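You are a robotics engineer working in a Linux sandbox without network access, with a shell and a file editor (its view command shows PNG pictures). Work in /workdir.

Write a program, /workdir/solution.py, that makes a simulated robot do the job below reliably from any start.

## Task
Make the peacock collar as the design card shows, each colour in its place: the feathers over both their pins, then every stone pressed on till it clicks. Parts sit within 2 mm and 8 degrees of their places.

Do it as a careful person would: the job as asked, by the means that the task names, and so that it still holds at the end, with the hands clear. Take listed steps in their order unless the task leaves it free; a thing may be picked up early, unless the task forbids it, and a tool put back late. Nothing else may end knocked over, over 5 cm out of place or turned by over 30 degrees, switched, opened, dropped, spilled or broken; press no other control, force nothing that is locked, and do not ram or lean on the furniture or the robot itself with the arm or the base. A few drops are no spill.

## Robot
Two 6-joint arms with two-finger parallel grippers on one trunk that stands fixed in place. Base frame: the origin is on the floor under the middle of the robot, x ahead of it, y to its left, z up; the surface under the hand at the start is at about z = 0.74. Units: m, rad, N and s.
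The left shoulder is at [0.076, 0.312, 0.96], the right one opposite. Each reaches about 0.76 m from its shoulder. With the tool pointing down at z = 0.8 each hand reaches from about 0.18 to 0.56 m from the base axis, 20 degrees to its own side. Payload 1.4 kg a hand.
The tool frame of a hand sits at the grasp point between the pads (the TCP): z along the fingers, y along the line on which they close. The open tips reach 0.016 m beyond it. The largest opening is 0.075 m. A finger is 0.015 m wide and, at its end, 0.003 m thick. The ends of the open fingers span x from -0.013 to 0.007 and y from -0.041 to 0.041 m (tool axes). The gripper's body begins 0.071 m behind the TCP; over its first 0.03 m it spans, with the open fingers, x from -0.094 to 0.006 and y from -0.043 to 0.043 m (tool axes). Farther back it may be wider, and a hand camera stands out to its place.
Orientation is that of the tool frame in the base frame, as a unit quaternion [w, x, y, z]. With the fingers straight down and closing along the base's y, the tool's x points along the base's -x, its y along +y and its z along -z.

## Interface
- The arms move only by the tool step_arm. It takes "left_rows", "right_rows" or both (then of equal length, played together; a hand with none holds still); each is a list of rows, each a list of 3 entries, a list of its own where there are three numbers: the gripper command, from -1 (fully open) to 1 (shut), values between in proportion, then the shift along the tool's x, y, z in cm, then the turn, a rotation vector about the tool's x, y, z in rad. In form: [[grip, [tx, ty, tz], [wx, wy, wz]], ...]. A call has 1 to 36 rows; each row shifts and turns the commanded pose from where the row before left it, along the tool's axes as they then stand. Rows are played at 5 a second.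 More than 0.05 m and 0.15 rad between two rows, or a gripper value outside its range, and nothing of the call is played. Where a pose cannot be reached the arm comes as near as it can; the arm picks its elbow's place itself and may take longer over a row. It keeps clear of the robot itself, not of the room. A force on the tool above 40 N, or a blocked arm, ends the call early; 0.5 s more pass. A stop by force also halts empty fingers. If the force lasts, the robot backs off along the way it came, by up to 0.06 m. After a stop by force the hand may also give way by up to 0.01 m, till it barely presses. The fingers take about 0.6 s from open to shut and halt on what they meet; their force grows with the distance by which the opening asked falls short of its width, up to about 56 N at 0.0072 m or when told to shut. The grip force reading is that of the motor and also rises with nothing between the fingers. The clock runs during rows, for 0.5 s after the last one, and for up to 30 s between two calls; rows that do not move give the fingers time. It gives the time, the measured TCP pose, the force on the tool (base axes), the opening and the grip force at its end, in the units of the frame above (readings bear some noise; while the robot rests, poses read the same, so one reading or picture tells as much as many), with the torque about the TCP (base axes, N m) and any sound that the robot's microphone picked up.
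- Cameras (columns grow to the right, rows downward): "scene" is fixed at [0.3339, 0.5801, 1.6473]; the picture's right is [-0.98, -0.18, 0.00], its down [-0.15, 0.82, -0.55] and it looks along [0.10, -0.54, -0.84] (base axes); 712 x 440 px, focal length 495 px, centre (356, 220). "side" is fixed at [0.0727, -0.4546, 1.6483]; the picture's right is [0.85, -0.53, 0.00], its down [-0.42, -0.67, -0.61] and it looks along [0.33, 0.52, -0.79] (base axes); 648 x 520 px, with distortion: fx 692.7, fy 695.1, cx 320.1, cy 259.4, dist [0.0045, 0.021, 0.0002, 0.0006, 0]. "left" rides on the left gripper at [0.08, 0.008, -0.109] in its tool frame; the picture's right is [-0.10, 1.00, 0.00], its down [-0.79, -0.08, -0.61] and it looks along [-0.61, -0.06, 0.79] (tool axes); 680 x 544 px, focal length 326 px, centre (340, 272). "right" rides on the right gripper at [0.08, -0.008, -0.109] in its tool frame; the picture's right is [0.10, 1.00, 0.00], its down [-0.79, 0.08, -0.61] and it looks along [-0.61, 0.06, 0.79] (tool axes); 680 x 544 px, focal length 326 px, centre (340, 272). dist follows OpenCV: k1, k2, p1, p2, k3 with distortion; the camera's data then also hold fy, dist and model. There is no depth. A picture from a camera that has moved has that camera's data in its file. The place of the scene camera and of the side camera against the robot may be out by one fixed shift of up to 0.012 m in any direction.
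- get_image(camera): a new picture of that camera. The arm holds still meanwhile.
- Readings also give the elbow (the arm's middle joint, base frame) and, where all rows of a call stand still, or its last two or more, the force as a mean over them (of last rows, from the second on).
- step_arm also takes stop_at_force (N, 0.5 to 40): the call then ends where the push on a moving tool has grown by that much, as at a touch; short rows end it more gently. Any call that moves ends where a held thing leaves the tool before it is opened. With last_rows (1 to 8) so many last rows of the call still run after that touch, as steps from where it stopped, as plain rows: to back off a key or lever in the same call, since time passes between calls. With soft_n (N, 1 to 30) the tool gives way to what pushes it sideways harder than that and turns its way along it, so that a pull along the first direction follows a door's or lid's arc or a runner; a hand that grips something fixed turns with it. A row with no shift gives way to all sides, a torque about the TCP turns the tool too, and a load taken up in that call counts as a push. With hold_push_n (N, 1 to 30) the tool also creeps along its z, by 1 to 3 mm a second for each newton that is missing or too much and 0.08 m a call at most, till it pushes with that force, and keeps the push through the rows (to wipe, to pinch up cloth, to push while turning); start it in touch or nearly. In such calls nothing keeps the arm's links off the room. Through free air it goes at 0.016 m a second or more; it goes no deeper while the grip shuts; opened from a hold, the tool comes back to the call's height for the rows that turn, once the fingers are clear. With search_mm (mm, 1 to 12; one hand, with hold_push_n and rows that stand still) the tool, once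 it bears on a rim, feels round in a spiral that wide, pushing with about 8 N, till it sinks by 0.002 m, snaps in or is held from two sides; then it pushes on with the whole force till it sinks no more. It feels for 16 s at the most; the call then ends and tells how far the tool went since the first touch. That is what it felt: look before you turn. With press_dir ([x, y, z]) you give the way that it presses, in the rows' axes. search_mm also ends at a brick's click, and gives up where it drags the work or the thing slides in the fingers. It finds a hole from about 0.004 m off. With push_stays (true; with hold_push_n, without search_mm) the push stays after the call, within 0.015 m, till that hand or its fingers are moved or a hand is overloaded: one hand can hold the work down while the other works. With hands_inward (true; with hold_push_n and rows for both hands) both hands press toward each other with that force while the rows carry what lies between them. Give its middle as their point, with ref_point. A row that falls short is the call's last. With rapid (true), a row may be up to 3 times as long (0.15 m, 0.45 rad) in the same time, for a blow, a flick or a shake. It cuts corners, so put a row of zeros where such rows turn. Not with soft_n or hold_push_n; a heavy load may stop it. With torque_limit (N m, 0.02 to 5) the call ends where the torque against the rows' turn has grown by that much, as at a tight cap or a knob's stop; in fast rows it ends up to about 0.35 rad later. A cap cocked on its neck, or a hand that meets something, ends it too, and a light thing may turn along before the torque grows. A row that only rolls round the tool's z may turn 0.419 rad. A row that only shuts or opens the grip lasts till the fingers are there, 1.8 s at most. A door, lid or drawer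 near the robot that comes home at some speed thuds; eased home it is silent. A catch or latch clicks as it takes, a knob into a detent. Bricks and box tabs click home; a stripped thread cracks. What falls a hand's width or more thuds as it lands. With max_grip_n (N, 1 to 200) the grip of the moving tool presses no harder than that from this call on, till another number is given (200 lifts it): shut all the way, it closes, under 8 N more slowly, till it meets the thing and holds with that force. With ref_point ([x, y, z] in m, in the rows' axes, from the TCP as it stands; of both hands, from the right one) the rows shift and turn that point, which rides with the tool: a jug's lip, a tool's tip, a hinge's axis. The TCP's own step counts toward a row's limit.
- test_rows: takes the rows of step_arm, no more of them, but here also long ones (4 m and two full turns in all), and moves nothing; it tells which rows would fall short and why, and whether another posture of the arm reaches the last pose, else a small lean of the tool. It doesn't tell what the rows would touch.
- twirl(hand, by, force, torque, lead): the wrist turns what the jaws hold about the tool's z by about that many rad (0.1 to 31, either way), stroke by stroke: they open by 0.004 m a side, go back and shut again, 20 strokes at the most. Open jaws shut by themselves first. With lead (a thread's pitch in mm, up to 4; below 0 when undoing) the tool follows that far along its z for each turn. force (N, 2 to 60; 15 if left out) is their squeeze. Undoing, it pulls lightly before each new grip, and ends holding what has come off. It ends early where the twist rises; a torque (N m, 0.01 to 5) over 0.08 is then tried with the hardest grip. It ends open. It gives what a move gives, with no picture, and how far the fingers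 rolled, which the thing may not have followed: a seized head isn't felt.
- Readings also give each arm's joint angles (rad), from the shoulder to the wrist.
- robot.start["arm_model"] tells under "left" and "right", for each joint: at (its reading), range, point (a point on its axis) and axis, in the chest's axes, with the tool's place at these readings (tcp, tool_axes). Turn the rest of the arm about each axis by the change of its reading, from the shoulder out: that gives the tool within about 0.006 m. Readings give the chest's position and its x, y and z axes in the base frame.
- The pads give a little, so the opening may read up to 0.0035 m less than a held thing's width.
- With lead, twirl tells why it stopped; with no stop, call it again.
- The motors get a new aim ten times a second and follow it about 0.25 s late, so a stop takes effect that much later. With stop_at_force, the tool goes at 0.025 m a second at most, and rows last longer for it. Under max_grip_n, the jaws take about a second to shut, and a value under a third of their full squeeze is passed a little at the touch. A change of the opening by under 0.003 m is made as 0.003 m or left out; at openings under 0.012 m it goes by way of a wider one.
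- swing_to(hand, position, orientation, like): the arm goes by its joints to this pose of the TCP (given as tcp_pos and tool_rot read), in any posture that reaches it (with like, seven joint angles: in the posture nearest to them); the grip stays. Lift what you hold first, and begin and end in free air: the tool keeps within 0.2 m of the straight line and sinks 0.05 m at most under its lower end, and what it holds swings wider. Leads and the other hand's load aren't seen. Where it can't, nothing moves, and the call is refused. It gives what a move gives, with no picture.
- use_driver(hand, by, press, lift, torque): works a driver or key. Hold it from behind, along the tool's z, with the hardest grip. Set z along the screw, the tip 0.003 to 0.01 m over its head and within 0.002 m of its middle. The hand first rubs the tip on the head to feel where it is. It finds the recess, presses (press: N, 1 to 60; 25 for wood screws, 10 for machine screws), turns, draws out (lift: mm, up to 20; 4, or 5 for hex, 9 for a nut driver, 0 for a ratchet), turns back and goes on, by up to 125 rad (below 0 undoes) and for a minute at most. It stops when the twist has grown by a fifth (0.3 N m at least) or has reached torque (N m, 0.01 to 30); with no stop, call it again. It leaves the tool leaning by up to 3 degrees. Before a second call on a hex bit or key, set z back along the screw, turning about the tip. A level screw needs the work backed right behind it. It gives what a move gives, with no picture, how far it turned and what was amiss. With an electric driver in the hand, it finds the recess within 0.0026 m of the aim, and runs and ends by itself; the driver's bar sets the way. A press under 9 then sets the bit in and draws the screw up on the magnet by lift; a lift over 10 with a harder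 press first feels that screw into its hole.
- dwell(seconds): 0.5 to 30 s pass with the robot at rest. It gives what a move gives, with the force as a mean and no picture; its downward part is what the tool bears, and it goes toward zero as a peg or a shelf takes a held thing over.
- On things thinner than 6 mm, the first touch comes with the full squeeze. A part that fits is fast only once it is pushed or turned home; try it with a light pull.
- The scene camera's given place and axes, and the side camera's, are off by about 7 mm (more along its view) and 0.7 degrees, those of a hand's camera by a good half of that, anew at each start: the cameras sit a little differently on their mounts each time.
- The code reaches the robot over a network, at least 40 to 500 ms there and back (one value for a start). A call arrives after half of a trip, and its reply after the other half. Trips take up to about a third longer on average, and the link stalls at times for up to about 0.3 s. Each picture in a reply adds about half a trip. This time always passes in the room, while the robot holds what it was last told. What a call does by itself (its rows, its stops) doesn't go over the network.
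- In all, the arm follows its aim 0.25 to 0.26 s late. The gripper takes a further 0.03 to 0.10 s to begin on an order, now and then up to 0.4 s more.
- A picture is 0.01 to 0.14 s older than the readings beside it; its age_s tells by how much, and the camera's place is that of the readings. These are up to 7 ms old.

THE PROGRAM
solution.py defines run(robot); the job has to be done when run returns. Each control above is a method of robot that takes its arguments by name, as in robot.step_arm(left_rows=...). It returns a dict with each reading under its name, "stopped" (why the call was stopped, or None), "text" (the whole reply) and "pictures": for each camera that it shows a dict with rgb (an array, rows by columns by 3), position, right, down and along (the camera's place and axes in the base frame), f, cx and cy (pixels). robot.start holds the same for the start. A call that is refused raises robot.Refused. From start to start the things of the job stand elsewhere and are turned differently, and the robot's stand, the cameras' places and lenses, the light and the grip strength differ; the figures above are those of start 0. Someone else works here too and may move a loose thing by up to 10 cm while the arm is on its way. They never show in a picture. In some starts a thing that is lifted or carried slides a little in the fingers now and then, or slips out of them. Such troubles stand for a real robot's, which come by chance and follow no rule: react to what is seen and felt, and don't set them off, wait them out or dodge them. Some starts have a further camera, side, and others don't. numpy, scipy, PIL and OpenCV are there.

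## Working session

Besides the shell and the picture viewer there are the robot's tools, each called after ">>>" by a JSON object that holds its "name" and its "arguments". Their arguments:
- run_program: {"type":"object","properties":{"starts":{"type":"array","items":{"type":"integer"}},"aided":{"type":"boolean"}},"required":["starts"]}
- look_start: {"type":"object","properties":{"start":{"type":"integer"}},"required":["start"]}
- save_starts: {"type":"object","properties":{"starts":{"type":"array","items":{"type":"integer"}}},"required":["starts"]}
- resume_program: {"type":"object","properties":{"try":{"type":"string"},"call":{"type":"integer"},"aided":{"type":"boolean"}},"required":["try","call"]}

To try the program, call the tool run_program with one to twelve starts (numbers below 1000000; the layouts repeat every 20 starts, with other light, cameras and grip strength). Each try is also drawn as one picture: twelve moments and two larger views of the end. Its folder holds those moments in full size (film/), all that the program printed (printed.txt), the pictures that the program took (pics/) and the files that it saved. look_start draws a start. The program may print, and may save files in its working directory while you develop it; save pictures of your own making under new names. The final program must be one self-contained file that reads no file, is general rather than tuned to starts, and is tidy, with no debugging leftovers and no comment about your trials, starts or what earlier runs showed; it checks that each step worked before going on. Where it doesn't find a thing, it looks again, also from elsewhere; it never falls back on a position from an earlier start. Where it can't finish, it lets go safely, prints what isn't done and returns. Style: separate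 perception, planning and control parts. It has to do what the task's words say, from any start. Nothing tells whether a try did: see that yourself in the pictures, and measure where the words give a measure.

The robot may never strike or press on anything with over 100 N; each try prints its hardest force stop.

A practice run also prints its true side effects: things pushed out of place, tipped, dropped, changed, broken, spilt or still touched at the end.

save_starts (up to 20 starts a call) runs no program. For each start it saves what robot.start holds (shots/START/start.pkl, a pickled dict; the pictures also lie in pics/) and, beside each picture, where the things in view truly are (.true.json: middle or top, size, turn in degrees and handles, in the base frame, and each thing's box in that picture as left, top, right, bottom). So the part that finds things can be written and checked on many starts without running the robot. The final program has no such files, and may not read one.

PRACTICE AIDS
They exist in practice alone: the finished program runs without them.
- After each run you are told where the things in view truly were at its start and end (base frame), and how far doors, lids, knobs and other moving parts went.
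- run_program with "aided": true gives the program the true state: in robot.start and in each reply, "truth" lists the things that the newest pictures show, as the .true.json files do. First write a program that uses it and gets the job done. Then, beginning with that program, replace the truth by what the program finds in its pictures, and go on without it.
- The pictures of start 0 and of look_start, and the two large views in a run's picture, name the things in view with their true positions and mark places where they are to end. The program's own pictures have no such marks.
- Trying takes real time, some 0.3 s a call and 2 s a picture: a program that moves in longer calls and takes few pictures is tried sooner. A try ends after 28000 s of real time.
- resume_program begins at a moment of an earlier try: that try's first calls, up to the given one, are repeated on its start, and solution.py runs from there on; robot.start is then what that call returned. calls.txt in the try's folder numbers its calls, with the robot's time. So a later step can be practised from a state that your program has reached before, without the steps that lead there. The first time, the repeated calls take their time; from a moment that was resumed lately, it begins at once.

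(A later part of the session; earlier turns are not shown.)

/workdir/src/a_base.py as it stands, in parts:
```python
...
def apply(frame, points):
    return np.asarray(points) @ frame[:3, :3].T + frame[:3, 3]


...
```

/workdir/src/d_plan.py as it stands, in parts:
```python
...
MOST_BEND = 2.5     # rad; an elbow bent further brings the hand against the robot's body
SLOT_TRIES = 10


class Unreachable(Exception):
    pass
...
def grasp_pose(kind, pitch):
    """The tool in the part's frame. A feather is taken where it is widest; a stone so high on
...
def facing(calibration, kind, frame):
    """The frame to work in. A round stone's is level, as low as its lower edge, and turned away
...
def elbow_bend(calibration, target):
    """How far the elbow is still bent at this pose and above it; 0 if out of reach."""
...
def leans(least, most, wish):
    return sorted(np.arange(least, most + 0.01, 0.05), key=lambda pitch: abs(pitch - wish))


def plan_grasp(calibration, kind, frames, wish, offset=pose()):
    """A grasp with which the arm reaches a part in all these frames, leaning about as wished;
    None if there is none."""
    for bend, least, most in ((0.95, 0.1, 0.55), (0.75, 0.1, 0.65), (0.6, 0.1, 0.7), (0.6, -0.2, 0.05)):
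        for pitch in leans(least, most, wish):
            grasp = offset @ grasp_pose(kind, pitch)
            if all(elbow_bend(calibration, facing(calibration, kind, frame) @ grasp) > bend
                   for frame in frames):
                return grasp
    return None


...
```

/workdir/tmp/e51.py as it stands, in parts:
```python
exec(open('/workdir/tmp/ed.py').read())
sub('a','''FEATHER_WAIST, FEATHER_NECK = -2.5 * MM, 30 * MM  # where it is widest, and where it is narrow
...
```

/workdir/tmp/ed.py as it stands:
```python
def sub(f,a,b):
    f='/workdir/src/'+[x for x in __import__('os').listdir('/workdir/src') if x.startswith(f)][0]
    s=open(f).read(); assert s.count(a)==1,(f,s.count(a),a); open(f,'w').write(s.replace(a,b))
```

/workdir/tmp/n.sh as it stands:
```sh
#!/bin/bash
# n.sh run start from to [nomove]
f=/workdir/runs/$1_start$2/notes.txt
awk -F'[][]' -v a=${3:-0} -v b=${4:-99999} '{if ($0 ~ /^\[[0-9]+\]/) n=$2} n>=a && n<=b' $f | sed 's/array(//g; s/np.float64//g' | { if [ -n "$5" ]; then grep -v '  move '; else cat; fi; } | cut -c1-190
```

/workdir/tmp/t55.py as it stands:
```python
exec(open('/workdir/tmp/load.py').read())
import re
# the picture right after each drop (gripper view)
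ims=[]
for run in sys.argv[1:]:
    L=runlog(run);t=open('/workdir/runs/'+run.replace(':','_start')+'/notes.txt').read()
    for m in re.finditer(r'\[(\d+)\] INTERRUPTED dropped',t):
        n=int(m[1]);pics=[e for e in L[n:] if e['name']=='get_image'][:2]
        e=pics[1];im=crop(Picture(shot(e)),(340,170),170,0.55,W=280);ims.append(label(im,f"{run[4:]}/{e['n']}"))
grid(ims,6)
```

>>> {"name": "run_program", "arguments": {"starts": [64,2,9,11,14]}}

```text
start 64: the program ran to its end; ended at 748 s after 522 calls; force stops 0; side effects: none; picture: runs/029_start64/film.png
truly, at the start (base frame, m): large feather drop middle [0.323, -0.281, 0.758], turned 177.0 degrees; feather drop middle [0.467, 0.18, 0.758], turned -179.0 degrees; feather drop middle [0.462, -0.384, 0.758], turned 177.0 degrees; feather drop middle [0.465, 0.285, 0.758], turned -179.0 degrees; feather drop middle [0.467, -0.279, 0.758], turned 177.0 degrees; feather drop middle [0.468, 0.129, 0.758], turned -179.0 degrees; feather drop middle [0.459, -0.435, 0.758], turned 177.0 degrees; feather drop middle [0.466, 0.234, 0.758], turned -179.0 degrees; feather drop middle [0.464, -0.33, 0.758], turned 177.0 degrees; snap stone middle [0.371, 0.181, 0.76], turned 91.0 degrees; snap stone middle [0.317, 0.129, 0.76], turned 91.0 degrees; snap stone middle [0.366, -0.378, 0.76], turned 87.0 degrees; snap stone middle [0.315, 0.224, 0.76], turned 91.0 degrees; snap stone middle [0.308, -0.425, 0.76], turned 87.0 degrees; snap stone middle [0.372, 0.131, 0.76], turned 91.0 degrees; snap stone middle [0.313, -0.33, 0.76], turned 87.0 degrees
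truly, at the end (base frame, m): large feather drop middle [0.292, -0.065, 0.762], turned 180.0 degrees; feather drop middle [0.308, -0.024, 0.762], turned 156.0 degrees; feather drop middle [0.307, -0.105, 0.762], turned -157.0 degrees; feather drop middle [0.329, 0.006, 0.762], turned 134.0 degrees; feather drop middle [0.329, -0.136, 0.762], turned -135.0 degrees; feather drop middle [0.423, 0.091, 0.751], turned -166.0 degrees; feather drop middle [0.36, -0.157, 0.762], turned -113.0 degrees; feather drop middle [0.398, 0.033, 0.762], turned 89.0 degrees; feather drop middle [0.397, -0.164, 0.762], turned -92.0 degrees; snap stone middle [0.371, 0.181, 0.76], turned 91.0 degrees; snap stone middle [0.317, 0.129, 0.76], turned 91.0 degrees; snap stone middle [0.366, -0.378, 0.76], turned 87.0 degrees; snap stone middle [0.315, 0.224, 0.76], turned 91.0 degrees; snap stone middle [0.308, -0.425, 0.76], turned 87.0 degrees; snap stone middle [0.372, 0.131, 0.76], turned 91.0 degrees; snap stone middle [0.313, -0.33, 0.76], turned 87.0 degrees
GIVEUP no green feather is to be found within reach
Not done: orange stone on ray 1, orange stone on ray 3, blue stone on ray 4, green stone on ray 5, blue stone on ray 6, orange stone on ray 7, blue stone on ray 8, orange stone on ray 9, teal stone on the band's left stud, teal stone on the band's right stud

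start 2: the program ran to its end; ended at 694 s after 461 calls; force stops 0; side effects: none; picture: runs/029_start2/film.png
truly, at the start (base frame, m): large feather drop middle [0.398, -0.227, 0.758], turned -179.0 degrees; feather drop middle [0.556, 0.261, 0.758], turned -177.0 degrees; feather drop middle [0.543, -0.321, 0.758], turned -179.0 degrees; feather drop middle [0.55, 0.366, 0.758], turned -177.0 degrees; feather drop middle [0.541, -0.216, 0.758], turned -179.0 degrees; feather drop middle [0.558, 0.211, 0.758], turned -177.0 degrees; feather drop middle [0.544, -0.372, 0.758], turned -179.0 degrees; feather drop middle [0.553, 0.315, 0.758], turned -177.0 degrees; feather drop middle [0.542, -0.267, 0.758], turned -179.0 degrees; snap stone middle [0.459, 0.259, 0.76], turned 93.0 degrees; snap stone middle [0.407, 0.206, 0.76], turned 93.0 degrees; snap stone middle [0.446, -0.321, 0.76], turned 91.0 degrees; snap stone middle [0.402, 0.301, 0.76], turned 93.0 degrees; snap stone middle [0.392, -0.372, 0.76], turned 91.0 degrees; snap stone middle [0.462, 0.209, 0.76], turned 93.0 degrees; snap stone middle [0.391, -0.277, 0.76], turned 91.0 degrees
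truly, at the end (base frame, m): large feather drop middle [0.393, -0.016, 0.762], turned -180.0 degrees; feather drop middle [0.461, 0.077, 0.762], turned 112.0 degrees; feather drop middle [0.463, -0.172, 0.743], turned -169.0 degrees; feather drop middle [0.429, 0.056, 0.762], turned 134.0 degrees; feather drop middle [0.524, -0.179, 0.747], turned -162.0 degrees; feather drop middle [0.408, 0.025, 0.762], turned 156.0 degrees; feather drop middle [0.462, -0.107, 0.762], turned -112.0 degrees; feather drop middle [0.497, 0.084, 0.762], turned 90.0 degrees; feather drop middle [0.514, -0.232, 0.755], turned 120.0 degrees; snap stone middle [0.459, 0.259, 0.76], turned 93.0 degrees; snap stone middle [0.407, 0.206, 0.76], turned 93.0 degrees; snap stone middle [0.446, -0.321, 0.76], turned 91.0 degrees; snap stone middle [0.402, 0.301, 0.76], turned 93.0 degrees; snap stone middle [0.392, -0.372, 0.76], turned 91.0 degrees; snap stone middle [0.462, 0.209, 0.76], turned 93.0 degrees; snap stone middle [0.391, -0.277, 0.76], turned 91.0 degrees
GIVEUP the green feather on ray 6 does not go on
GIVEUP the teal feather on ray 7 does not go on
GIVEUP no purple feather is to be found within reach
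Not done: orange stone on ray 1, blue stone on ray 2, orange stone on ray 3, blue stone on ray 4, green stone on ray 5, blue stone on ray 8, teal stone on the band's left stud, teal stone on the band's right stud

start 9: the program ran to its end; ended at 974 s after 625 calls; force stops 0; side effects: none; picture: runs/029_start9/film.png
truly, at the start (base frame, m): large feather drop middle [0.335, -0.285, 0.758], turned -179.0 degrees; feather drop middle [0.514, 0.184, 0.758], turned -177.0 degrees; feather drop middle [0.481, -0.379, 0.758], turned -179.0 degrees; feather drop middle [0.51, 0.289, 0.758], turned -177.0 degrees; feather drop middle [0.479, -0.274, 0.758], turned -179.0 degrees; feather drop middle [0.517, 0.133, 0.758], turned -177.0 degrees; feather drop middle [0.482, -0.43, 0.758], turned -179.0 degrees; feather drop middle [0.512, 0.238, 0.758], turned -177.0 degrees; feather drop middle [0.48, -0.325, 0.758], turned -179.0 degrees; snap stone middle [0.418, 0.182, 0.76], turned 93.0 degrees; snap stone middle [0.365, 0.129, 0.76], turned 93.0 degrees; snap stone middle [0.385, -0.379, 0.76], turned 91.0 degrees; snap stone middle [0.361, 0.224, 0.76], turned 93.0 degrees; snap stone middle [0.331, -0.43, 0.76], turned 91.0 degrees; snap stone middle [0.42, 0.132, 0.76], turned 93.0 degrees; snap stone middle [0.329, -0.335, 0.76], turned 91.0 degrees
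truly, at the end (base frame, m): large feather drop middle [0.332, -0.24, 0.747], turned -170.0 degrees; feather drop middle [0.357, -0.027, 0.762], turned 156.0 degrees; feather drop middle [0.358, -0.106, 0.762], turned -155.0 degrees; feather drop middle [0.378, 0.005, 0.762], turned 136.0 degrees; feather drop middle [0.38, -0.137, 0.762], turned -133.0 degrees; feather drop middle [0.426, 0.038, 0.759], turned 95.0 degrees; feather drop middle [0.412, -0.157, 0.762], turned -111.0 degrees; feather drop middle [0.446, 0.033, 0.764], turned 92.0 degrees; feather drop middle [0.474, -0.3, 0.751], turned -176.0 degrees; snap stone middle [0.418, 0.182, 0.76], turned 93.0 degrees; snap stone middle [0.365, 0.129, 0.76], turned 93.0 degrees; snap stone middle [0.385, -0.379, 0.76], turned 91.0 degrees; snap stone middle [0.361, 0.224, 0.76], turned 93.0 degrees; snap stone middle [0.331, -0.43, 0.76], turned 91.0 degrees; snap stone middle [0.42, 0.132, 0.76], turned 93.0 degrees; snap stone middle [0.329, -0.335, 0.76], turned 91.0 degrees
GIVEUP no green feather is to be found within reach
Not done: orange stone on ray 1, orange stone on ray 3, blue stone on ray 4, blue stone on ray 6, orange stone on ray 7, blue stone on ray 8, teal stone on the band's left stud, teal stone on the band's right stud

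start 11: the program ran to its end; ended at 596 s after 370 calls; force stops 0; side effects: none; picture: runs/029_start11/film.png
truly, at the start (base frame, m): large feather drop middle [0.376, -0.222, 0.758], turned 177.0 degrees; feather drop middle [0.492, 0.233, 0.758], turned -178.0 degrees; feather drop middle [0.515, -0.326, 0.758], turned 177.0 degrees; feather drop middle [0.489, 0.338, 0.758], turned -178.0 degrees; feather drop middle [0.52, -0.221, 0.758], turned 177.0 degrees; feather drop middle [0.494, 0.182, 0.758], turned -178.0 degrees; feather drop middle [0.513, -0.376, 0.758], turned 177.0 degrees; feather drop middle [0.49, 0.287, 0.758], turned -178.0 degrees; feather drop middle [0.517, -0.272, 0.758], turned 177.0 degrees; snap stone middle [0.396, 0.233, 0.76], turned 92.0 degrees; snap stone middle [0.342, 0.181, 0.76], turned 92.0 degrees; snap stone middle [0.419, -0.319, 0.76], turned 87.0 degrees; snap stone middle [0.339, 0.276, 0.76], turned 92.0 degrees; snap stone middle [0.361, -0.366, 0.76], turned 87.0 degrees; snap stone middle [0.397, 0.183, 0.76], turned 92.0 degrees; snap stone middle [0.366, -0.271, 0.76], turned 87.0 degrees
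truly, at the end (base frame, m): large feather drop middle [0.343, -0.014, 0.762], turned 180.0 degrees; feather drop middle [0.412, 0.077, 0.762], turned 112.0 degrees; feather drop middle [0.358, -0.054, 0.762], turned -156.0 degrees; feather drop middle [0.437, 0.205, 0.751], turned 150.0 degrees; feather drop middle [0.38, -0.085, 0.762], turned -134.0 degrees; feather drop middle [0.358, 0.026, 0.762], turned 155.0 degrees; feather drop middle [0.411, -0.106, 0.762], turned -112.0 degrees; feather drop middle [0.448, 0.084, 0.762], turned 89.0 degrees; feather drop middle [0.448, -0.113, 0.762], turned -90.0 degrees; snap stone middle [0.396, 0.233, 0.76], turned 92.0 degrees; snap stone middle [0.342, 0.181, 0.76], turned 92.0 degrees; snap stone middle [0.419, -0.32, 0.76], turned 87.0 degrees; snap stone middle [0.339, 0.276, 0.76], turned 92.0 degrees; snap stone middle [0.361, -0.367, 0.76], turned 87.0 degrees; snap stone middle [0.397, 0.183, 0.76], turned 92.0 degrees; snap stone middle [0.366, -0.272, 0.76], turned 87.0 degrees
GIVEUP no teal feather is to be found within reach
Not done: orange stone on ray 1, blue stone on ray 2, blue stone on ray 4, green stone on ray 5, blue stone on ray 6, orange stone on ray 7, blue stone on ray 8, orange stone on ray 9, teal stone on the band's left stud, teal stone on the band's right stud

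start 14: the program ran to its end; ended at 735 s after 464 calls; force stops 0; side effects: none; picture: runs/029_start14/film.png
truly, at the start (base frame, m): large feather drop middle [0.363, -0.235, 0.758], turned 176.0 degrees; feather drop middle [0.493, 0.256, 0.758], turned -175.0 degrees; feather drop middle [0.501, -0.341, 0.758], turned 176.0 degrees; feather drop middle [0.484, 0.36, 0.758], turned -175.0 degrees; feather drop middle [0.507, -0.236, 0.758], turned 176.0 degrees; feather drop middle [0.497, 0.205, 0.758], turned -175.0 degrees; feather drop middle [0.497, -0.392, 0.758], turned 176.0 degrees; feather drop middle [0.488, 0.309, 0.758], turned -175.0 degrees; feather drop middle [0.504, -0.287, 0.758], turned 176.0 degrees; snap stone middle [0.397, 0.249, 0.76], turned 95.0 degrees; snap stone middle [0.346, 0.195, 0.76], turned 95.0 degrees; snap stone middle [0.405, -0.333, 0.76], turned 86.0 degrees; snap stone middle [0.338, 0.289, 0.76], turned 95.0 degrees; snap stone middle [0.346, -0.379, 0.76], turned 86.0 degrees; snap stone middle [0.401, 0.199, 0.76], turned 95.0 degrees; snap stone middle [0.352, -0.285, 0.76], turned 86.0 degrees
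truly, at the end (base frame, m): large feather drop middle [0.343, -0.017, 0.762], turned -179.0 degrees; feather drop middle [0.458, 0.156, 0.743], turned -165.0 degrees; feather drop middle [0.36, -0.057, 0.762], turned -155.0 degrees; feather drop middle [0.379, 0.054, 0.762], turned 135.0 degrees; feather drop middle [0.381, -0.087, 0.762], turned -133.0 degrees; feather drop middle [0.358, 0.023, 0.762], turned 156.0 degrees; feather drop middle [0.413, -0.107, 0.762], turned -112.0 degrees; feather drop middle [0.447, 0.083, 0.762], turned 93.0 degrees; feather drop middle [0.45, -0.115, 0.762], turned -91.0 degrees; snap stone middle [0.397, 0.249, 0.76], turned 95.0 degrees; snap stone middle [0.346, 0.194, 0.76], turned 95.0 degrees; snap stone middle [0.405, -0.333, 0.76], turned 86.0 degrees; snap stone middle [0.338, 0.289, 0.76], turned 95.0 degrees; snap stone middle [0.346, -0.379, 0.76], turned 86.0 degrees; snap stone middle [0.401, 0.199, 0.76], turned 95.0 degrees; snap stone middle [0.352, -0.285, 0.76], turned 86.0 degrees
GIVEUP no green feather is to be found within reach
Not done: orange stone on ray 1, orange stone on ray 3, blue stone on ray 4, green stone on ray 5, blue stone on ray 6, orange stone on ray 7, blue stone on ray 8, orange stone on ray 9, teal stone on the band's left stud, teal stone on the band's right stud
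```

```bash
cd /workdir && python3 tmp/t60.py 029 | cut -c1-140; python3 tmp/t55.py 029:64 029:2 029:9 029:11 029:14
```

```text
   [369] GIVEUP no teal feather is to be found within reach
029_start11
  ok green feather on ray 4 3
   teal feather on ray 3 
   t1@80 l miss[-0.5 -0.4 -0.3] ex-1.2 !dropped at row 5 of 1 
  ok green feather on ray 2 2
  ok green feather on ray 6 3
   teal feather on ray 7 
   t1@203 r miss[ 0.2 -0.5 0.8] ex-1.2 !dropped at row 5 of 1  1.0 92 [ 429.5 -176.9 740. 0.1 0.4 6.5]  
   t2@220 r  1.0 92 [ 428.8 -177.3 738.7 -0.2 0.3 6.5]  miss[ 1.7 -2.1 13.5] miss[ 0.9 -1.9 13.7] 
   t3@227 r  1.0 92 [ 429.6 -177.8 738.9 0.1 0.5 6.2]  miss[-0.1 -0.3 2.2] ex-1.8 
   t4@238 r miss[ 0.6 -0.5 1.1] ex-1.2 OK 
  ok green feather on ray 8 2
   purple feather on ray 9 
   t1@283 r miss[-0.6 -0.5 0.2] ex-1.2 !dropped at row 4 of 2  1.0 92 [ 485.8 -250.5 748.7 -0.2 0.1 13. ]  
   t2@300 r  1.0 92 [ 484.9 -250.9 748.3 -0.2 0.1 13.1]  miss[ 0.9 -1.5 6.8] miss[-0.1 -0.4 6.6] 
   t3@307 r  1.0 92 [ 484.9 -253.3 746.8 -0. 0.4 12.7]  miss[-1. -1.3 0.2] ex-1.7 
   t4@318 r miss[ 0.2 -0.1 1.1] ex-1.2 OK 
   [463] GIVEUP no green feather is to be found within reach
029_start14
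   green feather on ray 4 
   t1@28 l miss[1.2 0.1 0.6] ex-1.1 !dropped at row 8 of 1  1.0 92 [353.1 45.1 760.4 0.7 -1.2 -36.6]  
   t2@45 l  1.0 92 [354.8 46. 758.6 1. -2.9 -37.7]  miss[ 0.7 1.8 11.4] miss[-1.8 1. 12.3] 
   t3@52 l  1.0 92 [356.9 45.8 757.9 4.4 -5.9 -37.1]  miss[-1.2 -0.7 -0.5] ex-1.8 
   t4@63 l miss[0.5 0.2 1.5] miss[0.2 0.4 1.6] miss[ 0.5 -0.1 1.7] miss[-0.8 0.1 1.7] miss[-0.1 -0.1 1.6] ex-1.1 OK 
   teal feather on ray 3 
   t1@85 l miss[-0.5 -0.3 -0. ] ex-1.1 !dropped at row 2 of 1  1.0 92 [454.9 340.3 747.7 -0.3 0.4 2.8]  
   t2@102 l  1.0 92 [454.8 340.4 746.5 0. 0.3 2.6]  miss[0.1 3.8 7.1] miss[-3.9 -0.8 10.7] 
   t3@109 l  1.0 92 [455.7 342.3 747.4 0.3 0.1 4. ]  miss[0. 0.5 0.4] ex-1.8 
   t4@120 l miss[ 0.4 -0.4 1.6] miss[-0.2 0.2 1.5] miss[0.5 0. 1.7] miss[ 1.2 -0.6 1.7] miss[ 0.5 -0.5 1.6] ex-1.1 OK 
   green feather on ray 2 
   t1@142 l miss[-0.2 -0.4 -0.1] ex-1.1 !dropped at row 6 of 1 
   purple feather on ray 1 
   t1@159 l miss[-0.1 -1.2 5.1] miss[-0.1 -2.5 4.7] miss[-0.3 -1.6 5. ] miss[ 0.7 -2.1 4.8] miss[-0.5 -2.7 4.7] miss[ 1.8 -2. 5.2] 
   t2@174 l  1.0 92 [467.6 320.1 752.5 -22.3 1.2 16.8]  miss[-0.5 -1.6 2.4] ex-1.1 
   t3@185 l miss[ 1.2 -0.6 1.5] miss[-0. -0.5 1.6] miss[-0.1 -0.8 1.4] miss[ 0.6 -0.4 1.4] miss[0.4 0.5 1.6] ex-1.1 !dropped at row 8 of 2 
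   t4@210 l miss[-0.5 -0.3 1.4] miss[0.1 0.3 1.3] miss[0.1 0.9 1.5] miss[-0.5 0.7 1.4] miss[-0.4 0. 1.3] ex-1.1 OK 
  ok large blue feather on ray 5 2
  ok green feather on ray 6 3
  ok teal feather on ray 7 3
  ok green feather on ray 8 2
   purple feather on ray 9 
   t1@381 r miss[ 0.8 0.3 -0.1] ex-1.1 !dropped at row 8 of 2  1.0 92 [ 459.7 -187.7 740.6 -0.1 0.3 19.5]  
   t2@398 r  1.0 92 [ 459.4 -187.9 740.9 -0.1 0.2 19.5]  miss[ 0.7 -0.3 5.7] miss[0.8 0.1 5.7] 
   t3@405 r miss[ 0.7 -0.5 2.8] ex-1.8 
   t4@416 r miss[-0.3 0.7 1.1] ex-1.1 OK  0.88 63 [ 438.8 -100.9 756.4 -29.3 21.9 -115.4]  
   [285] GIVEUP the green feather on ray 6 does not go on
   [341] GIVEUP the teal feather on ray 7 does not go on
   [460] GIVEUP no purple feather is to be found within reach
029_start2
   green feather on ray 4 
   t1@28 l miss[0.4 0.9 1.8] miss[ 0.1 0.5 -0. ] ex-1.2 !dropped at row 3 of 1  1.0 92 [514.5 152.2 740.2 -0.1 0.4 0.7]  
   t2@47 l  1.0 92 [513.5 152.8 738.5 0.1 0.3 0.7]  miss[-0. 0.6 5.7] miss[1.9 0.3 5.6] 
   t3@54 l  1.0 92 [515.8 153.5 739.1 0. -0. 0.8]  miss[ 0. -0.4 0.6] ex-1.8 
   t4@65 l miss[1. 0. 1.6] miss[0.9 0.3 0.7] ex-1.2 OK 
   purple feather on ray 1 
   t1@113 l miss[0.4 0.4 0.5] ex-1.2 !dropped at row 4 of 2  1.0 92 [519.4 280.6 749.5 0.1 -0.1 -10. ]  
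   t2@130 l  1.0 92 [517.4 282.5 747.1 0.4 0.1 -10.1]  miss[-0.2 0.7 6.7] miss[0.3 0.5 6.6] 
   t3@137 l  1.0 92 [518.8 281.9 747.2 0.2 0.1 -9.8]  miss[ 0.5 -0.3 0.9] ex-1.8 
   t4@148 l miss[ 1.1 -1.1 0.8] ex-1.2 OK 
   green feather on ray 6 
   t1@177 r miss[ 0.1 -0.3 -0.9] ex-1.2 !dropped at row 8 of 1  1.0 92 [ 434.8 -178.7 740.5 0.2 0.3 11.2]  
   t2@194 r  1.0 92 [ 434.5 -178.7 739.6 -0.1 0.1 11.3]  miss[ 0.6 -0.9 15.5] miss[ 1.7 -0.2 15.3] 
   t3@201 r miss[ 1.6 1.3 11.6] miss[ 1.9 0.5 10.6] 
   t4@229 r  1.0 92 [ 434.6 -178.4 739.3 -0.1 0.2 11.3]  miss[ 0.2 0.3 15.7] miss[ 0.5 0.5 15.8] 
   t5@236 r  1.0 92 [ 434.5 -178.8 739.6 -0.1 0.1 11.2]  miss[-0.6 0.1 15.7] miss[-2.7 -0.3 15.6]  
   ...    t10@278 r  1.0 92 [ 434.6 -179. 739.6 -0.2 0.2 11.3]  miss[10.1 -3.1 14. ] miss[ 9.4 -3. 14.1]
   teal feather on ray 7 
   t1@208 r miss[ 0.6 -0.1 1.3] miss[ 0.7 -0.1 1.6] miss[0.9 0.4 0.8] ex-1.2 !dropped at row 3 of 1  1.0 92 [ 497.6 -188. 744.6 -20.5 1.5 17
   t2@257 r  1.0 92 [ 497.2 -188.9 743.9 -20.7 1.3 17.7]  miss[ 0.4 -5.3 7.9] miss[-1.2 -4.8 7.7] 
   t3@285 r  1.0 92 [ 498.9 -188.1 743.6 -20.5 1.4 17.9]  miss[-0.9 -3.2 6.8] miss[ 0.4 -2.8 7.4] 
   t4@292 r  1.0 92 [ 498.8 -187.2 744.3 -20.6 0.9 17.6]  miss[ 3.2 -7.7 8.5] miss[-3. -6.1 7.8] 
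   t5@299 r  1.0 92 [ 497.8 -187.9 743.6 -20.5 1.1 17.6]  miss[ 2.2 -9.4 8.5] miss[-5.8 -7.3 7.7]  
   ...    t10@334 r  1.0 92 [ 497.3 -188. 743.9 -20.5 1.3 17.6]  miss[-0.6 -3.5 6.3] miss[ 1.6 -4.3 5.7]
   green feather on ray 8 
   t1@341 r miss[ 0.1 0.3 -0.3] ex-1.2 !stopped in row 4 (rig 
   t2@356 r miss[ 0.4 0.1 -0.5] ex-1.2 !dropped at row 4 of 1  1.0 92 [ 506.9 -356. 747.7 -0.1 0.1 5.2]  
   t3@373 r  1.0 92 [ 507. -356.3 746.9 0.1 0.2 5.2]  miss[0. 0.8 0.3] ex-1.6 
   t4@384 r miss[ 1.3 -0. 1.2] ex-1.2 OK 
   purple feather on ray 9 
   t1@410 r miss[ 0.6 -0.1 0.4] ex-1.2 !dropped at row 4 of 2 
   [521] GIVEUP no green feather is to be found within reach
029_start64
   green feather on ray 4 
   t1@28 l miss[0.6 0.7 1.4] miss[ 0.8 -0.9 -0.2] ex-1.1 !dropped at row 4 of 1 
   t2@80 l  1.0 68 [426.2 150.5 750.7 0.1 1.4 -8.8]  
   t3@90 l  1.0 92 [429.9 154.3 748.1 0. 0.3 -9.7]  
   t4@104 l 
   t5@107 l miss[-0.6 0.3 1. ] ex-1.1 !a pose is out of reac  
   ...    t6@126 l miss[0.8 0.6 0.8] ex-1.1 OK
   green feather on ray 2 
   t1@63 l  0.89 82 [404.7 92.6 747.8 20. -9.6 37.2]  miss[ 0.4 -0.3 0.9] ex-1.1 !dropped at row 3 of 1 
   t2@83 l  1.0 92 [430.1 153.8 747.2 0. 0.2 -9.9]  miss[ 0.7 -0.1 5.1] miss[-0.4 -0. 5. ] 
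   t3@93 l  0.99 91 [431.9 154.3 747.6 -0. -0.1 -9.7]  miss[ 0.7 1.4 -0.2] ex-1.3 
   t4@142 l 
   t5@187 l 
  ok purple feather on ray 1 3
   large blue feather on ray 5 
   t1@191 r miss[-1.5 0.4 -0.3] ex-1.0 !dropped at row 5 of 1  1.0 92 [ 310.7 -175.1 755.9 -0. 0. -1.9]  
   t2@208 r  1.0 92 [ 310.4 -174.6 755.8 -0.1 0.1 -1.6]  miss[-0.9 -0.5 1. ] ex-1.3 
   t3@220 l 
   t4@223 l miss[-0.2 -0. 1.1] ex-1.3 !a pose is out of reac 
   t5@240 l miss[0.7 0. 1.6] miss[ 0.9 -0. 1.5] miss[-0.9 0.5 1.4] miss[0.9 1.2 1.5] miss[ 0.6 -0.3 1.6] ex-1.3 !a pose is out of reac  
   ...    t6@265 l miss[ 0.1 -0.2 1.6] miss[ 0.3 -0.5 1.8] miss[ 1.3 -0.8 1.8] miss[ 1.7 -0.3 1.2] ex-1.3 OK
   green feather on ray 6 
   t1@286 r miss[ 0.4 -0.3 1.3] miss[0.6 0.4 1. ] ex-1.1 !dropped at row 2 of 1  1.0 92 [ 442.2 -355.1 748.8 -0.2 0.1 -0.9]  
   t2@305 r  1.0 92 [ 442.3 -355. 747.6 -0.1 0.2 -0.8]  miss[ 0.4 -1.7 10.9] miss[-1.1 -0.3 10.7] 
   t3@312 r  1.0 92 [ 442.7 -356.2 748.1 0.2 0.1 -1.1]  miss[-0.5 -1.7 0.6] ex-1.3 
   t4@323 r miss[-0.5 -0.2 1. ] ex-1.1 !a pose is out of reac 
   t5@342 r miss[ 0.6 -0.6 0.8] ex-1.1 !a pose is out of reac  
   ...    t6@361 r miss[0.3 0.4 1.1] ex-1.1 OK
  ok teal feather on ray 7 2
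  ok green feather on ray 8 2
   purple feather on ray 9 
   t1@437 r miss[ 0.1 -0.5 -0.5] ex-1.1 !dropped at row 3 of 2  1.0 92 [ 451.3 -309. 748.9 -0.6 0.1 6.4]  
   t2@454 r  1.0 92 [ 451. -309.1 748.4 -0.2 0.1 6.5]  miss[ 0.2 -0.5 6.3] miss[ 0.6 -0.7 6.2] 
   t3@461 r  1.0 92 [ 451.7 -310.3 748.3 0. 0.1 6.4]  miss[-0.1 -0.3 0.4] ex-1.3 
   t4@472 r miss[-0. 0.6 1.4] miss[-0.2 0.3 1. ] ex-1.1 OK 
   [624] GIVEUP no green feather is to be found within reach
029_start9
  ok green feather on ray 4 2
  ok teal feather on ray 3 2
   green feather on ray 2 
   t1@91 l miss[0.1 0.9 1.4] miss[0.4 0. 0.6] ex-1.3 
   t2@144 l miss[ 1.6 -0.1 0. ] ex-1.3 
   t3@195 l miss[-0.3 0.9 -0.4] ex-1.3 
   t4@246 l miss[-0.3 1. -0.9] ex-1.3 
   t5@297 l miss[0. 0.3 0.6] ex-1.3  
   ...    t8@402 l  1.0 92 [504.5 161.7 745.8 0.3 -0.1 2.1]  miss[-0.1 -0. 0.9] ex-1.7
  ok purple feather on ray 1 2
   large blue feather on ray 5 
   t1@459 r miss[-1.3 0. -0.4] ex-1.3 !dropped at row 2 of 1 
  ok teal feather on ray 7 3
  ok green feather on ray 8 3
   purple feather on ray 9 
   t1@574 r miss[ 0.7 -0.6 0.4] ex-1.3 !dropped at row 2 of 2 
```

View /workdir/tmp/a.png

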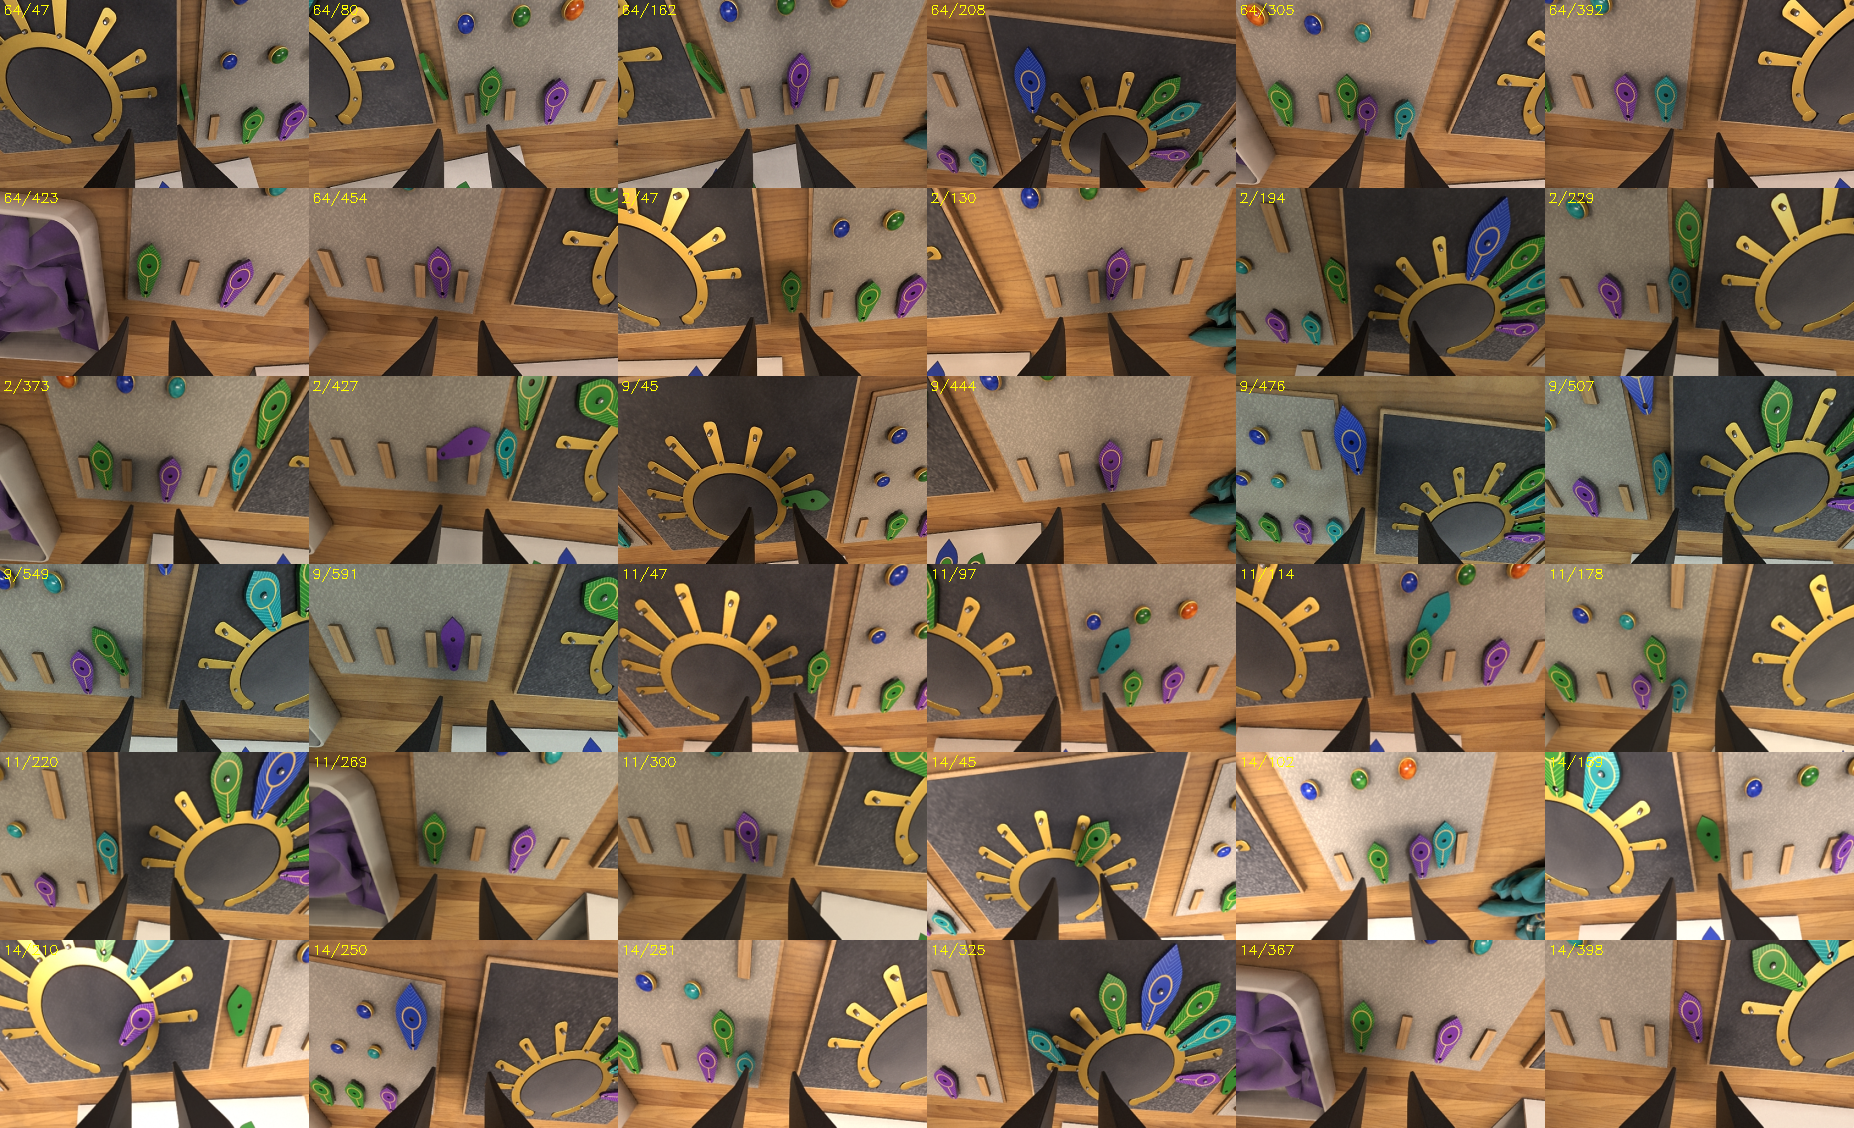

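```bash
cd /workdir && cat > tmp/t62.py <<'EOF'
exec(open('/workdir/tmp/load.py').read())
import re
rows=[]
for d in sorted(glob.glob('/workdir/runs/02[3-9]_start*')):
    try: L=pickle.load(open(d+'/log.pkl','rb'))
    except Exception: continue
    for i,e in enumerate(L):
        if e['name']!='step_arm': continue
        r=e['r'];h=list(e['args'])[0].split('_')[0]
        q=np.array(r[h+'_joint angles']);w,x,y,z=r[h+'_tool_rot'];R=Rotation.from_quat([x,y,z,w]).as_matrix();p=np.array(r[h+'_tcp_pos'])
        bad='out of reach' in r['text']
        cam=p+R@np.array([0.08,0,-0.109]);wr=p+R@np.array([0,0,-0.2])
        rows.append((bad,d.split('/')[-1],i,h,q,p,cam,wr))
        if bad: print(d.split('/')[-1],i,h,q.round(2),p.round(3),'cam',cam.round(3),'wr',wr.round(3),re.findall(r'[^\n]*out of reach[^\n]*',r['text'])[0][:150])
ok=[r for r in rows if not r[0]]
ok.sort(key=lambda r:np.hypot(*r[7][:2]))
for r in ok[:6]: print('ok',r[1:4],r[4].round(2),r[5].round(3),'cam',r[6].round(3),'wr',r[7].round(3))
ok.sort(key=lambda r:np.hypot(*r[6][:2]))
for r in ok[:4]: print('ok',r[1:4],r[4].round(2),r[5].round(3),'cam',r[6].round(3),'wr',r[7].round(3))
EOF
python3 tmp/t62.py
```

```text
023_start4 334 left [0.1  0.19 0.   2.58 0.1  1.57 0.  ] [0.3  0.28 0.77] cam [0.19 0.29 0.85] wr [0.24 0.28 0.96] left hand out of reach, approached as far as the arm can: row 6 (row 6: the arm would meet the robot's body; short by 0.005 m and 0.0 rad)
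023_start4 342 left [0.1  0.19 0.   2.57 0.1  1.57 0.01] [0.3  0.28 0.77] cam [0.19 0.29 0.85] wr [0.24 0.28 0.96] left hand out of reach, approached as far as the arm can: row 6 (row 6: the arm would meet the robot's body; short by 0.003 m and 0.0 rad)
023_start4 350 left [ 0.1  -0.02  0.    2.68  0.06  1.58  0.  ] [0.3  0.28 0.8 ] cam [0.18 0.29 0.86] wr [0.22 0.28 0.98] left hand out of reach, approached as far as the arm can: row 1 (row 1: the arm would meet the robot's body; short by 0.008 m and 0.035 rad)
023_start4 358 left [ 0.1  -0.03  0.    2.69  0.07  1.57 -0.  ] [0.29 0.28 0.8 ] cam [0.18 0.29 0.86] wr [0.21 0.28 0.98] left hand out of reach, approached as far as the arm can: row 1 (row 1: the arm would meet the robot's body; short by 0.007 m and 0.035 rad)
023_start4 508 right [-0.26 -0.18  0.    2.59  0.53  1.57  0.08] [ 0.24 -0.34  0.83] cam [ 0.15 -0.31  0.92] wr [ 0.2  -0.33  1.03] right hand out of reach, approached as far as the arm can: row 2 (row 2: the arm would meet the robot's body; short by 0.012 m and 0.017 rad)
023_start4 510 right [-0.26 -0.18  0.    2.59  0.53  1.57  0.08] [ 0.24 -0.34  0.83] cam [ 0.15 -0.31  0.93] wr [ 0.2  -0.33  1.03] right hand out of reach, approached as far as the arm can: row 1 (row 1: the arm would meet the robot's body; short by 0.033 m and 0.052 rad)
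023_start5 436 right [-0.04  0.01  0.    2.67  0.04  1.56 -0.03] [ 0.3  -0.31  0.79] cam [ 0.19 -0.31  0.86] wr [ 0.22 -0.31  0.98] right hand out of reach, approached as far as the arm can: row 1 (row 1: the arm would meet the robot's body; short by 0.008 m and 0.017 rad)
023_start5 444 right [-0.03  0.02  0.    2.67  0.04  1.56 -0.04] [ 0.3  -0.31  0.79] cam [ 0.19 -0.31  0.86] wr [ 0.22 -0.31  0.97] right hand out of reach, approached as far as the arm can: row 1 (row 1: the arm would meet the robot's body; short by 0.005 m and 0.017 rad)
023_start5 482 right [-0.04  0.18  0.    2.58  0.12  1.56 -0.04] [ 0.3  -0.31  0.77] cam [ 0.19 -0.31  0.86] wr [ 0.24 -0.31  0.96] right hand out of reach, approached as far as the arm can: row 6 (row 6: the arm would meet the robot's body; short by 0.004 m and 0.0 rad)
025_start27 448 right [1.01 0.55 0.   1.9  0.29 1.74 0.52] [0.29 0.05 0.8 ] cam [ 0.19 -0.01  0.86] wr [0.22 0.   0.98] right hand out of reach, approached as far as the arm can: row 5 (row 5: the arm would meet the robot's body; short by 0.003 m and 0.0 rad)
025_start27 467 right [1.01 0.54 0.   1.91 0.29 1.75 0.52] [0.29 0.05 0.8 ] cam [ 0.18 -0.01  0.86] wr [0.22 0.   0.98] right hand out of reach, approached as far as the arm can: row 5 (row 5: the arm would meet the robot's body; short by 0.005 m and 0.0 rad)
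028_start10 142 left [0.89 0.4  0.   2.15 0.19 1.72 0.44] [0.29 0.02 0.79] cam [0.19 0.07 0.86] wr [0.22 0.06 0.98] left hand out of reach, approached as far as the arm can: row 6 (row 6: the arm would meet the robot's body; short by 0.006 m and 0.0 rad)
029_start64 116 left [0.99 0.51 0.   1.96 0.3  1.77 0.54] [ 0.29 -0.03  0.8 ] cam [0.18 0.02 0.86] wr [0.22 0.01 0.98] left hand out of reach, approached as far as the arm can: row 5 (row 5: the arm would meet the robot's body; short by 0.006 m and 0.0 rad)
029_start64 230 left [1.08 0.65 0.   1.67 0.6  1.92 1.05] [ 0.28 -0.07  0.81] cam [ 0.16 -0.07  0.87] wr [ 0.2  -0.07  0.99] left hand out of reach, approached as far as the arm can: row 9 (row 9: the arm would meet the robot's body; short by 0.006 m and 0.0 rad)
029_start64 255 left [1.08 0.65 0.   1.66 0.6  1.92 1.04] [ 0.28 -0.07  0.81] cam [ 0.17 -0.07  0.88] wr [ 0.2  -0.07  0.99] left hand out of reach, approached as far as the arm can: row 9 (row 9: the arm would meet the robot's body; short by 0.007 m and 0.0 rad)
029_start64 332 right [0.68 0.27 0.   2.4  0.12 1.66 0.28] [ 0.29 -0.12  0.78] cam [ 0.19 -0.16  0.86] wr [ 0.23 -0.14  0.97] right hand out of reach, approached as far as the arm can: row 6 (row 6: the arm would meet the robot's body; short by 0.005 m and 0.0 rad)
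029_start64 351 right [0.68 0.26 0.   2.41 0.12 1.66 0.29] [ 0.29 -0.12  0.79] cam [ 0.19 -0.16  0.86] wr [ 0.23 -0.14  0.97] right hand out of reach, approached as far as the arm can: row 6 (row 6: the arm would meet the robot's body; short by 0.006 m and 0.0 rad)
ok ('025_start36', 9, 'right') [1.02 0.05 0.   1.72 0.67 2.25 0.57] [ 0.34 -0.01  1.04] cam [ 0.21 -0.03  1.04] wr [ 0.18 -0.03  1.16]
ok ('027_start33336', 9, 'right') [1.02 0.05 0.   1.73 0.66 2.25 0.57] [ 0.34 -0.01  1.04] cam [ 0.21 -0.03  1.04] wr [ 0.18 -0.03  1.16]
ok ('027_start48127', 9, 'right') [1.07 0.19 0.   1.57 0.69 2.22 0.68] [0.34 0.05 1.04] cam [0.21 0.02 1.04] wr [0.18 0.01 1.16]
ok ('026_start76', 9, 'right') [1.02 0.05 0.   1.72 0.66 2.25 0.57] [ 0.34 -0.01  1.04] cam [ 0.21 -0.03  1.04] wr [ 0.18 -0.03  1.16]
ok ('026_start67', 9, 'right') [1.06 0.19 0.   1.56 0.7  2.22 0.7 ] [0.34 0.05 1.04] cam [0.21 0.03 1.04] wr [0.19 0.02 1.16]
ok ('025_start27', 9, 'right') [1.06 0.2  0.   1.55 0.71 2.22 0.69] [0.34 0.04 1.04] cam [0.21 0.02 1.04] wr [0.19 0.01 1.16]
ok ('029_start64', 114, 'left') [0.99 0.51 0.   1.96 0.3  1.78 0.54] [ 0.29 -0.03  0.8 ] cam [0.18 0.02 0.86] wr [0.22 0.01 0.98]
ok ('025_start27', 446, 'right') [1.01 0.54 0.   1.9  0.31 1.74 0.51] [0.29 0.05 0.8 ] cam [ 0.18 -0.01  0.87] wr [0.22 0.   0.98]
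ok ('025_start27', 465, 'right') [1.01 0.55 0.   1.88 0.32 1.74 0.51] [0.29 0.05 0.8 ] cam [ 0.19 -0.01  0.87] wr [0.22 0.01 0.98]
ok ('026_start66', 92, 'right') [0.85 0.58 0.   1.84 0.64 1.65 0.89] [ 0.28 -0.01  0.79] cam [ 0.19 -0.01  0.89] wr [ 0.26 -0.01  0.99]
```

```bash
cd /workdir && cat >> tmp/t62.py <<'EOF'
print()
ok=[r for r in rows if not r[0] and r[5][2]<0.81 and r[1][:3] in('026','027')]
ok.sort(key=lambda r:r[7][0])
seen=set()
for r in ok:
    if r[1] in seen: continue
    seen.add(r[1]);print('ok',r[1:4],r[4][3].round(2),(r[5]*1e3).round(),'cam',(r[6]*1e3).round(),'wr',(r[7]*1e3).round())
    if len(seen)>7: break
print([int(r[7][0]*1e3) for r in rows if r[0]])
EOF
python3 tmp/t62.py | tail -9; python3 - <<'EOF'
import json,glob
xs=[]
for f in glob.glob('/workdir/shots/*/pics/*scene*.true.json'):
    d=json.load(open(f));d=d if isinstance(d,list) else d.get('things',d)
    try: xs.append((f.split('/')[3],min(t['middle'][0] for t in d if 'stone' in t['name']),[t['middle'][:2] for t in d if 'collar' in t['name']]))
    except Exception as e: print(e,str(d)[:300]);break
print(sorted(xs,key=lambda x:x[1])[:5])
EOF
```

```text
ok ('027_start33336', 91, 'right') 2.36 [ 268. -174.  798.] cam [ 175. -182.  896.] wr [ 242. -171.  996.]
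ok ('026_start76', 132, 'right') 2.36 [ 268. -173.  798.] cam [ 176. -182.  897.] wr [ 243. -171.  997.]
ok ('026_start87', 97, 'right') 2.31 [ 267. -136.  799.] cam [ 175. -148.  897.] wr [ 244. -148.  997.]
ok ('026_start67', 91, 'right') 2.31 [ 267. -138.  799.] cam [ 176. -149.  899.] wr [ 245. -148.  998.]
ok ('027_start48127', 124, 'right') 2.34 [ 268. -135.  772.] cam [ 176. -148.  871.] wr [ 246. -148.  970.]
ok ('026_start58', 296, 'left') 2.4 [271. 208. 803.] cam [188. 245. 903.] wr [ 252.  218. 1001.]
ok ('027_start90008', 111, 'right') 2.19 [ 285. -108.  791.] cam [ 192. -107.  889.] wr [ 261. -114.  989.]
ok ('026_start66', 92, 'right') 1.84 [284. -10. 794.] cam [192.  -9. 893.] wr [261. -13. 992.]
[242, 243, 215, 214, 202, 202, 221, 222, 242, 219, 217, 222, 217, 200, 203, 229, 227]
'middle' [{'name': 'large feather drop', 'centre': [0.283, -0.187, 0.758], 'size': [0.078, 0.034, 0.006], 'yaw': -176.0, 'tilt': 0, 'foot_top_z': [0.755, 0.761], 'box': [249, 252, 285, 275]}, {'name': 'feather drop', 'centre': [0.44, 0.276, 0.758], 'size': [0.065, 0.027, 0.006], 'yaw': 178.0, 'tilt': 0, 'foo
[]
```

```bash
cd /workdir && cat > tmp/e52.py <<'EOF'
exec(open('/workdir/tmp/ed.py').read())
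sub('d','''SLOT_TRIES = 10
''','''WRIST = (0, 0, -0.2)  # in the tool frame
LEAST_WRIST_X = 0.235  # any nearer, a low hand meets the trunk
SLOT_TRIES = 10
''')
sub('d','''    for bend, least, most in ((0.95, 0.1, 0.55), (0.75, 0.1, 0.65), (0.6, 0.1, 0.7), (0.6, -0.2, 0.05)):
        for pitch in leans(least, most, wish):
            grasp = offset @ grasp_pose(kind, pitch)
            if all(elbow_bend(calibration, facing(calibration, kind, frame) @ grasp) > bend
                   for frame in frames):
                return grasp
''','''    frames = [facing(calibration, kind, frame) for frame in frames]
    for bend, least, most in GRASP_RANGES:
        for pitch in leans(least, most, wish):
            grasp = offset @ grasp_pose(kind, pitch)
            if all(apply(frame @ grasp, WRIST)[0] > LEAST_WRIST_X
                   and elbow_bend(calibration, frame @ grasp) > bend for frame in frames):
                return grasp
''')
sub('d','''SLOT_TRIES = 10
''','''SLOT_TRIES = 10
# The least bend of the elbow and the least and most lean of the hand, the best range first.
GRASP_RANGES = (0.95, 0.1, 0.55), (0.75, 0.1, 0.65), (0.6, 0.1, 0.7), (0.6, -0.2, 0.05)
''')
EOF
python3 tmp/e52.py && tmp/n.sh 029 9 85 150 x | grep -v "stone 1.0\|stone 0\.\|feather 1.0 .*\] $\|held\|  collar" | head -24;  tmp/n.sh 029 9 470 480 x | head
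```

```text
[88]   PART-SLOT [-0.7  0.3  0.4 -0.2 -0.2  0.1] lead [0. 0.]
[91]    -> True
[91] == left green feather on ray 2 try 1 from [497.5 184.8 752.1]
[95]   before grip 1.0 92 [0.1 0.9 1.4] [ 0.1 -0.6  0.2  0.1 -0.  -0. ] F 1.7
[97]   before grip 1.0 92 [0.4 0.  0.6] [ 0.3 -0.9  0.   0.  -0.1 -0. ] F 1.1
[99]   width 0.0255 51.3 [-0.4  0.  -0.7  0.   0.   0. ] pitch 0.1 elbow 1.227
[99]   excess -1.3000000000000025
[104]   PART-SLOT [ 0.3  0.6 10.2  0.2 -0.4  0. ] lead [0. 0.]
[106]   PART-SLOT [ 0.4  0.7 10.3  0.1  0.  -0.1] lead [-0.2 -0.3]
[108]   PART-SLOT [ 0.3  0.5  5.1  0.2 -1.3  0.3] lead [-0.3 -0.6]
[110]   PART-SLOT [ 0.6  0.8 10.3 -0.   0.  -0.4] lead [-0.4 -0.7]
[114]   PART-SLOT [ 1.5  1.4 11.2  0.5  0.1 -0.2] lead [0. 0.]
[116]   PART-SLOT [-0.5 -0.3  4.5  0.3 -1.2 -0.1] lead [-0.8 -0.7]
[118]   PART-SLOT [ 0.1  2.3 11.4  0.2 -0.1 -0.7] lead [-0.6 -0.6]
[120]   PART-SLOT [ 1.3  1.8 11.3  0.  -0.6 -0.8] lead [-0.6 -1.2]
[124]   PART-SLOT [-0.2  0.2  4.7  0.2 -0.3 -0.4] lead [0. 0.]
[126]   PART-SLOT [ 0.3  0.5  4.3  0.2 -1.4 -0.1] lead [ 0.1 -0.1]
[128]   PART-SLOT [ 0.3  0.3  5.7  0.2 -0.  -0.4] lead [-0.  -0.3]
[130]   PART-SLOT [ 0.   0.3  4.5 -0.1 -0.1 -0.7] lead [-0.1 -0.3]
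[134]   PART-SLOT [ 0.2  0.3  4.6 -0.1 -0.2 -0.5] lead [0. 0.]
[136]   PART-SLOT [ 0.6  1.8 11.4  0.1 -0.2 -0.2] lead [-0.1 -0.1]
[138]   PART-SLOT [-0.1  0.1  4.7  0.4 -0.  -0.4] lead [-0.3 -0.7]
[140]   PART-SLOT [ 0.2  0.4  5.  -0.   0.  -0.3] lead [-0.3 -0.8]
[144]    -> False
[470] INTERRUPTED dropped at row 2 of 14
[476]   collar 0.93 356 [-1.1 -0.1  0.6  0.1  0.   1.1]
[476]     green feather 1.0 92 [ 457.2 -375.8  754.9    0.    -0.     1.8] 
[476]     teal stone 1.0 59 [ 368.8 -330.8  755.    -0.1    0.     0.8] 
[476]     teal feather 1.0 64 [ 454.2 -270.5  755.2    0.     0.     1.6] 
[476]     blue stone 1.0 59 [ 369.6 -375.4  755.5   -0.2   -0.     0.8] 
[476]     blue stone 1.0 59 [ 313.  -330.8  757.1   -0.4   -0.2    0.8] 
[476]     blue feather 1.0 92 [ 315.7 -238.9  740.8  -15.    -0.7   10.4] 
[476]     purple feather 1.0 92 [ 455.5 -321.5  755.2   -0.     0.1    1.7] 
[476]    -> False
```

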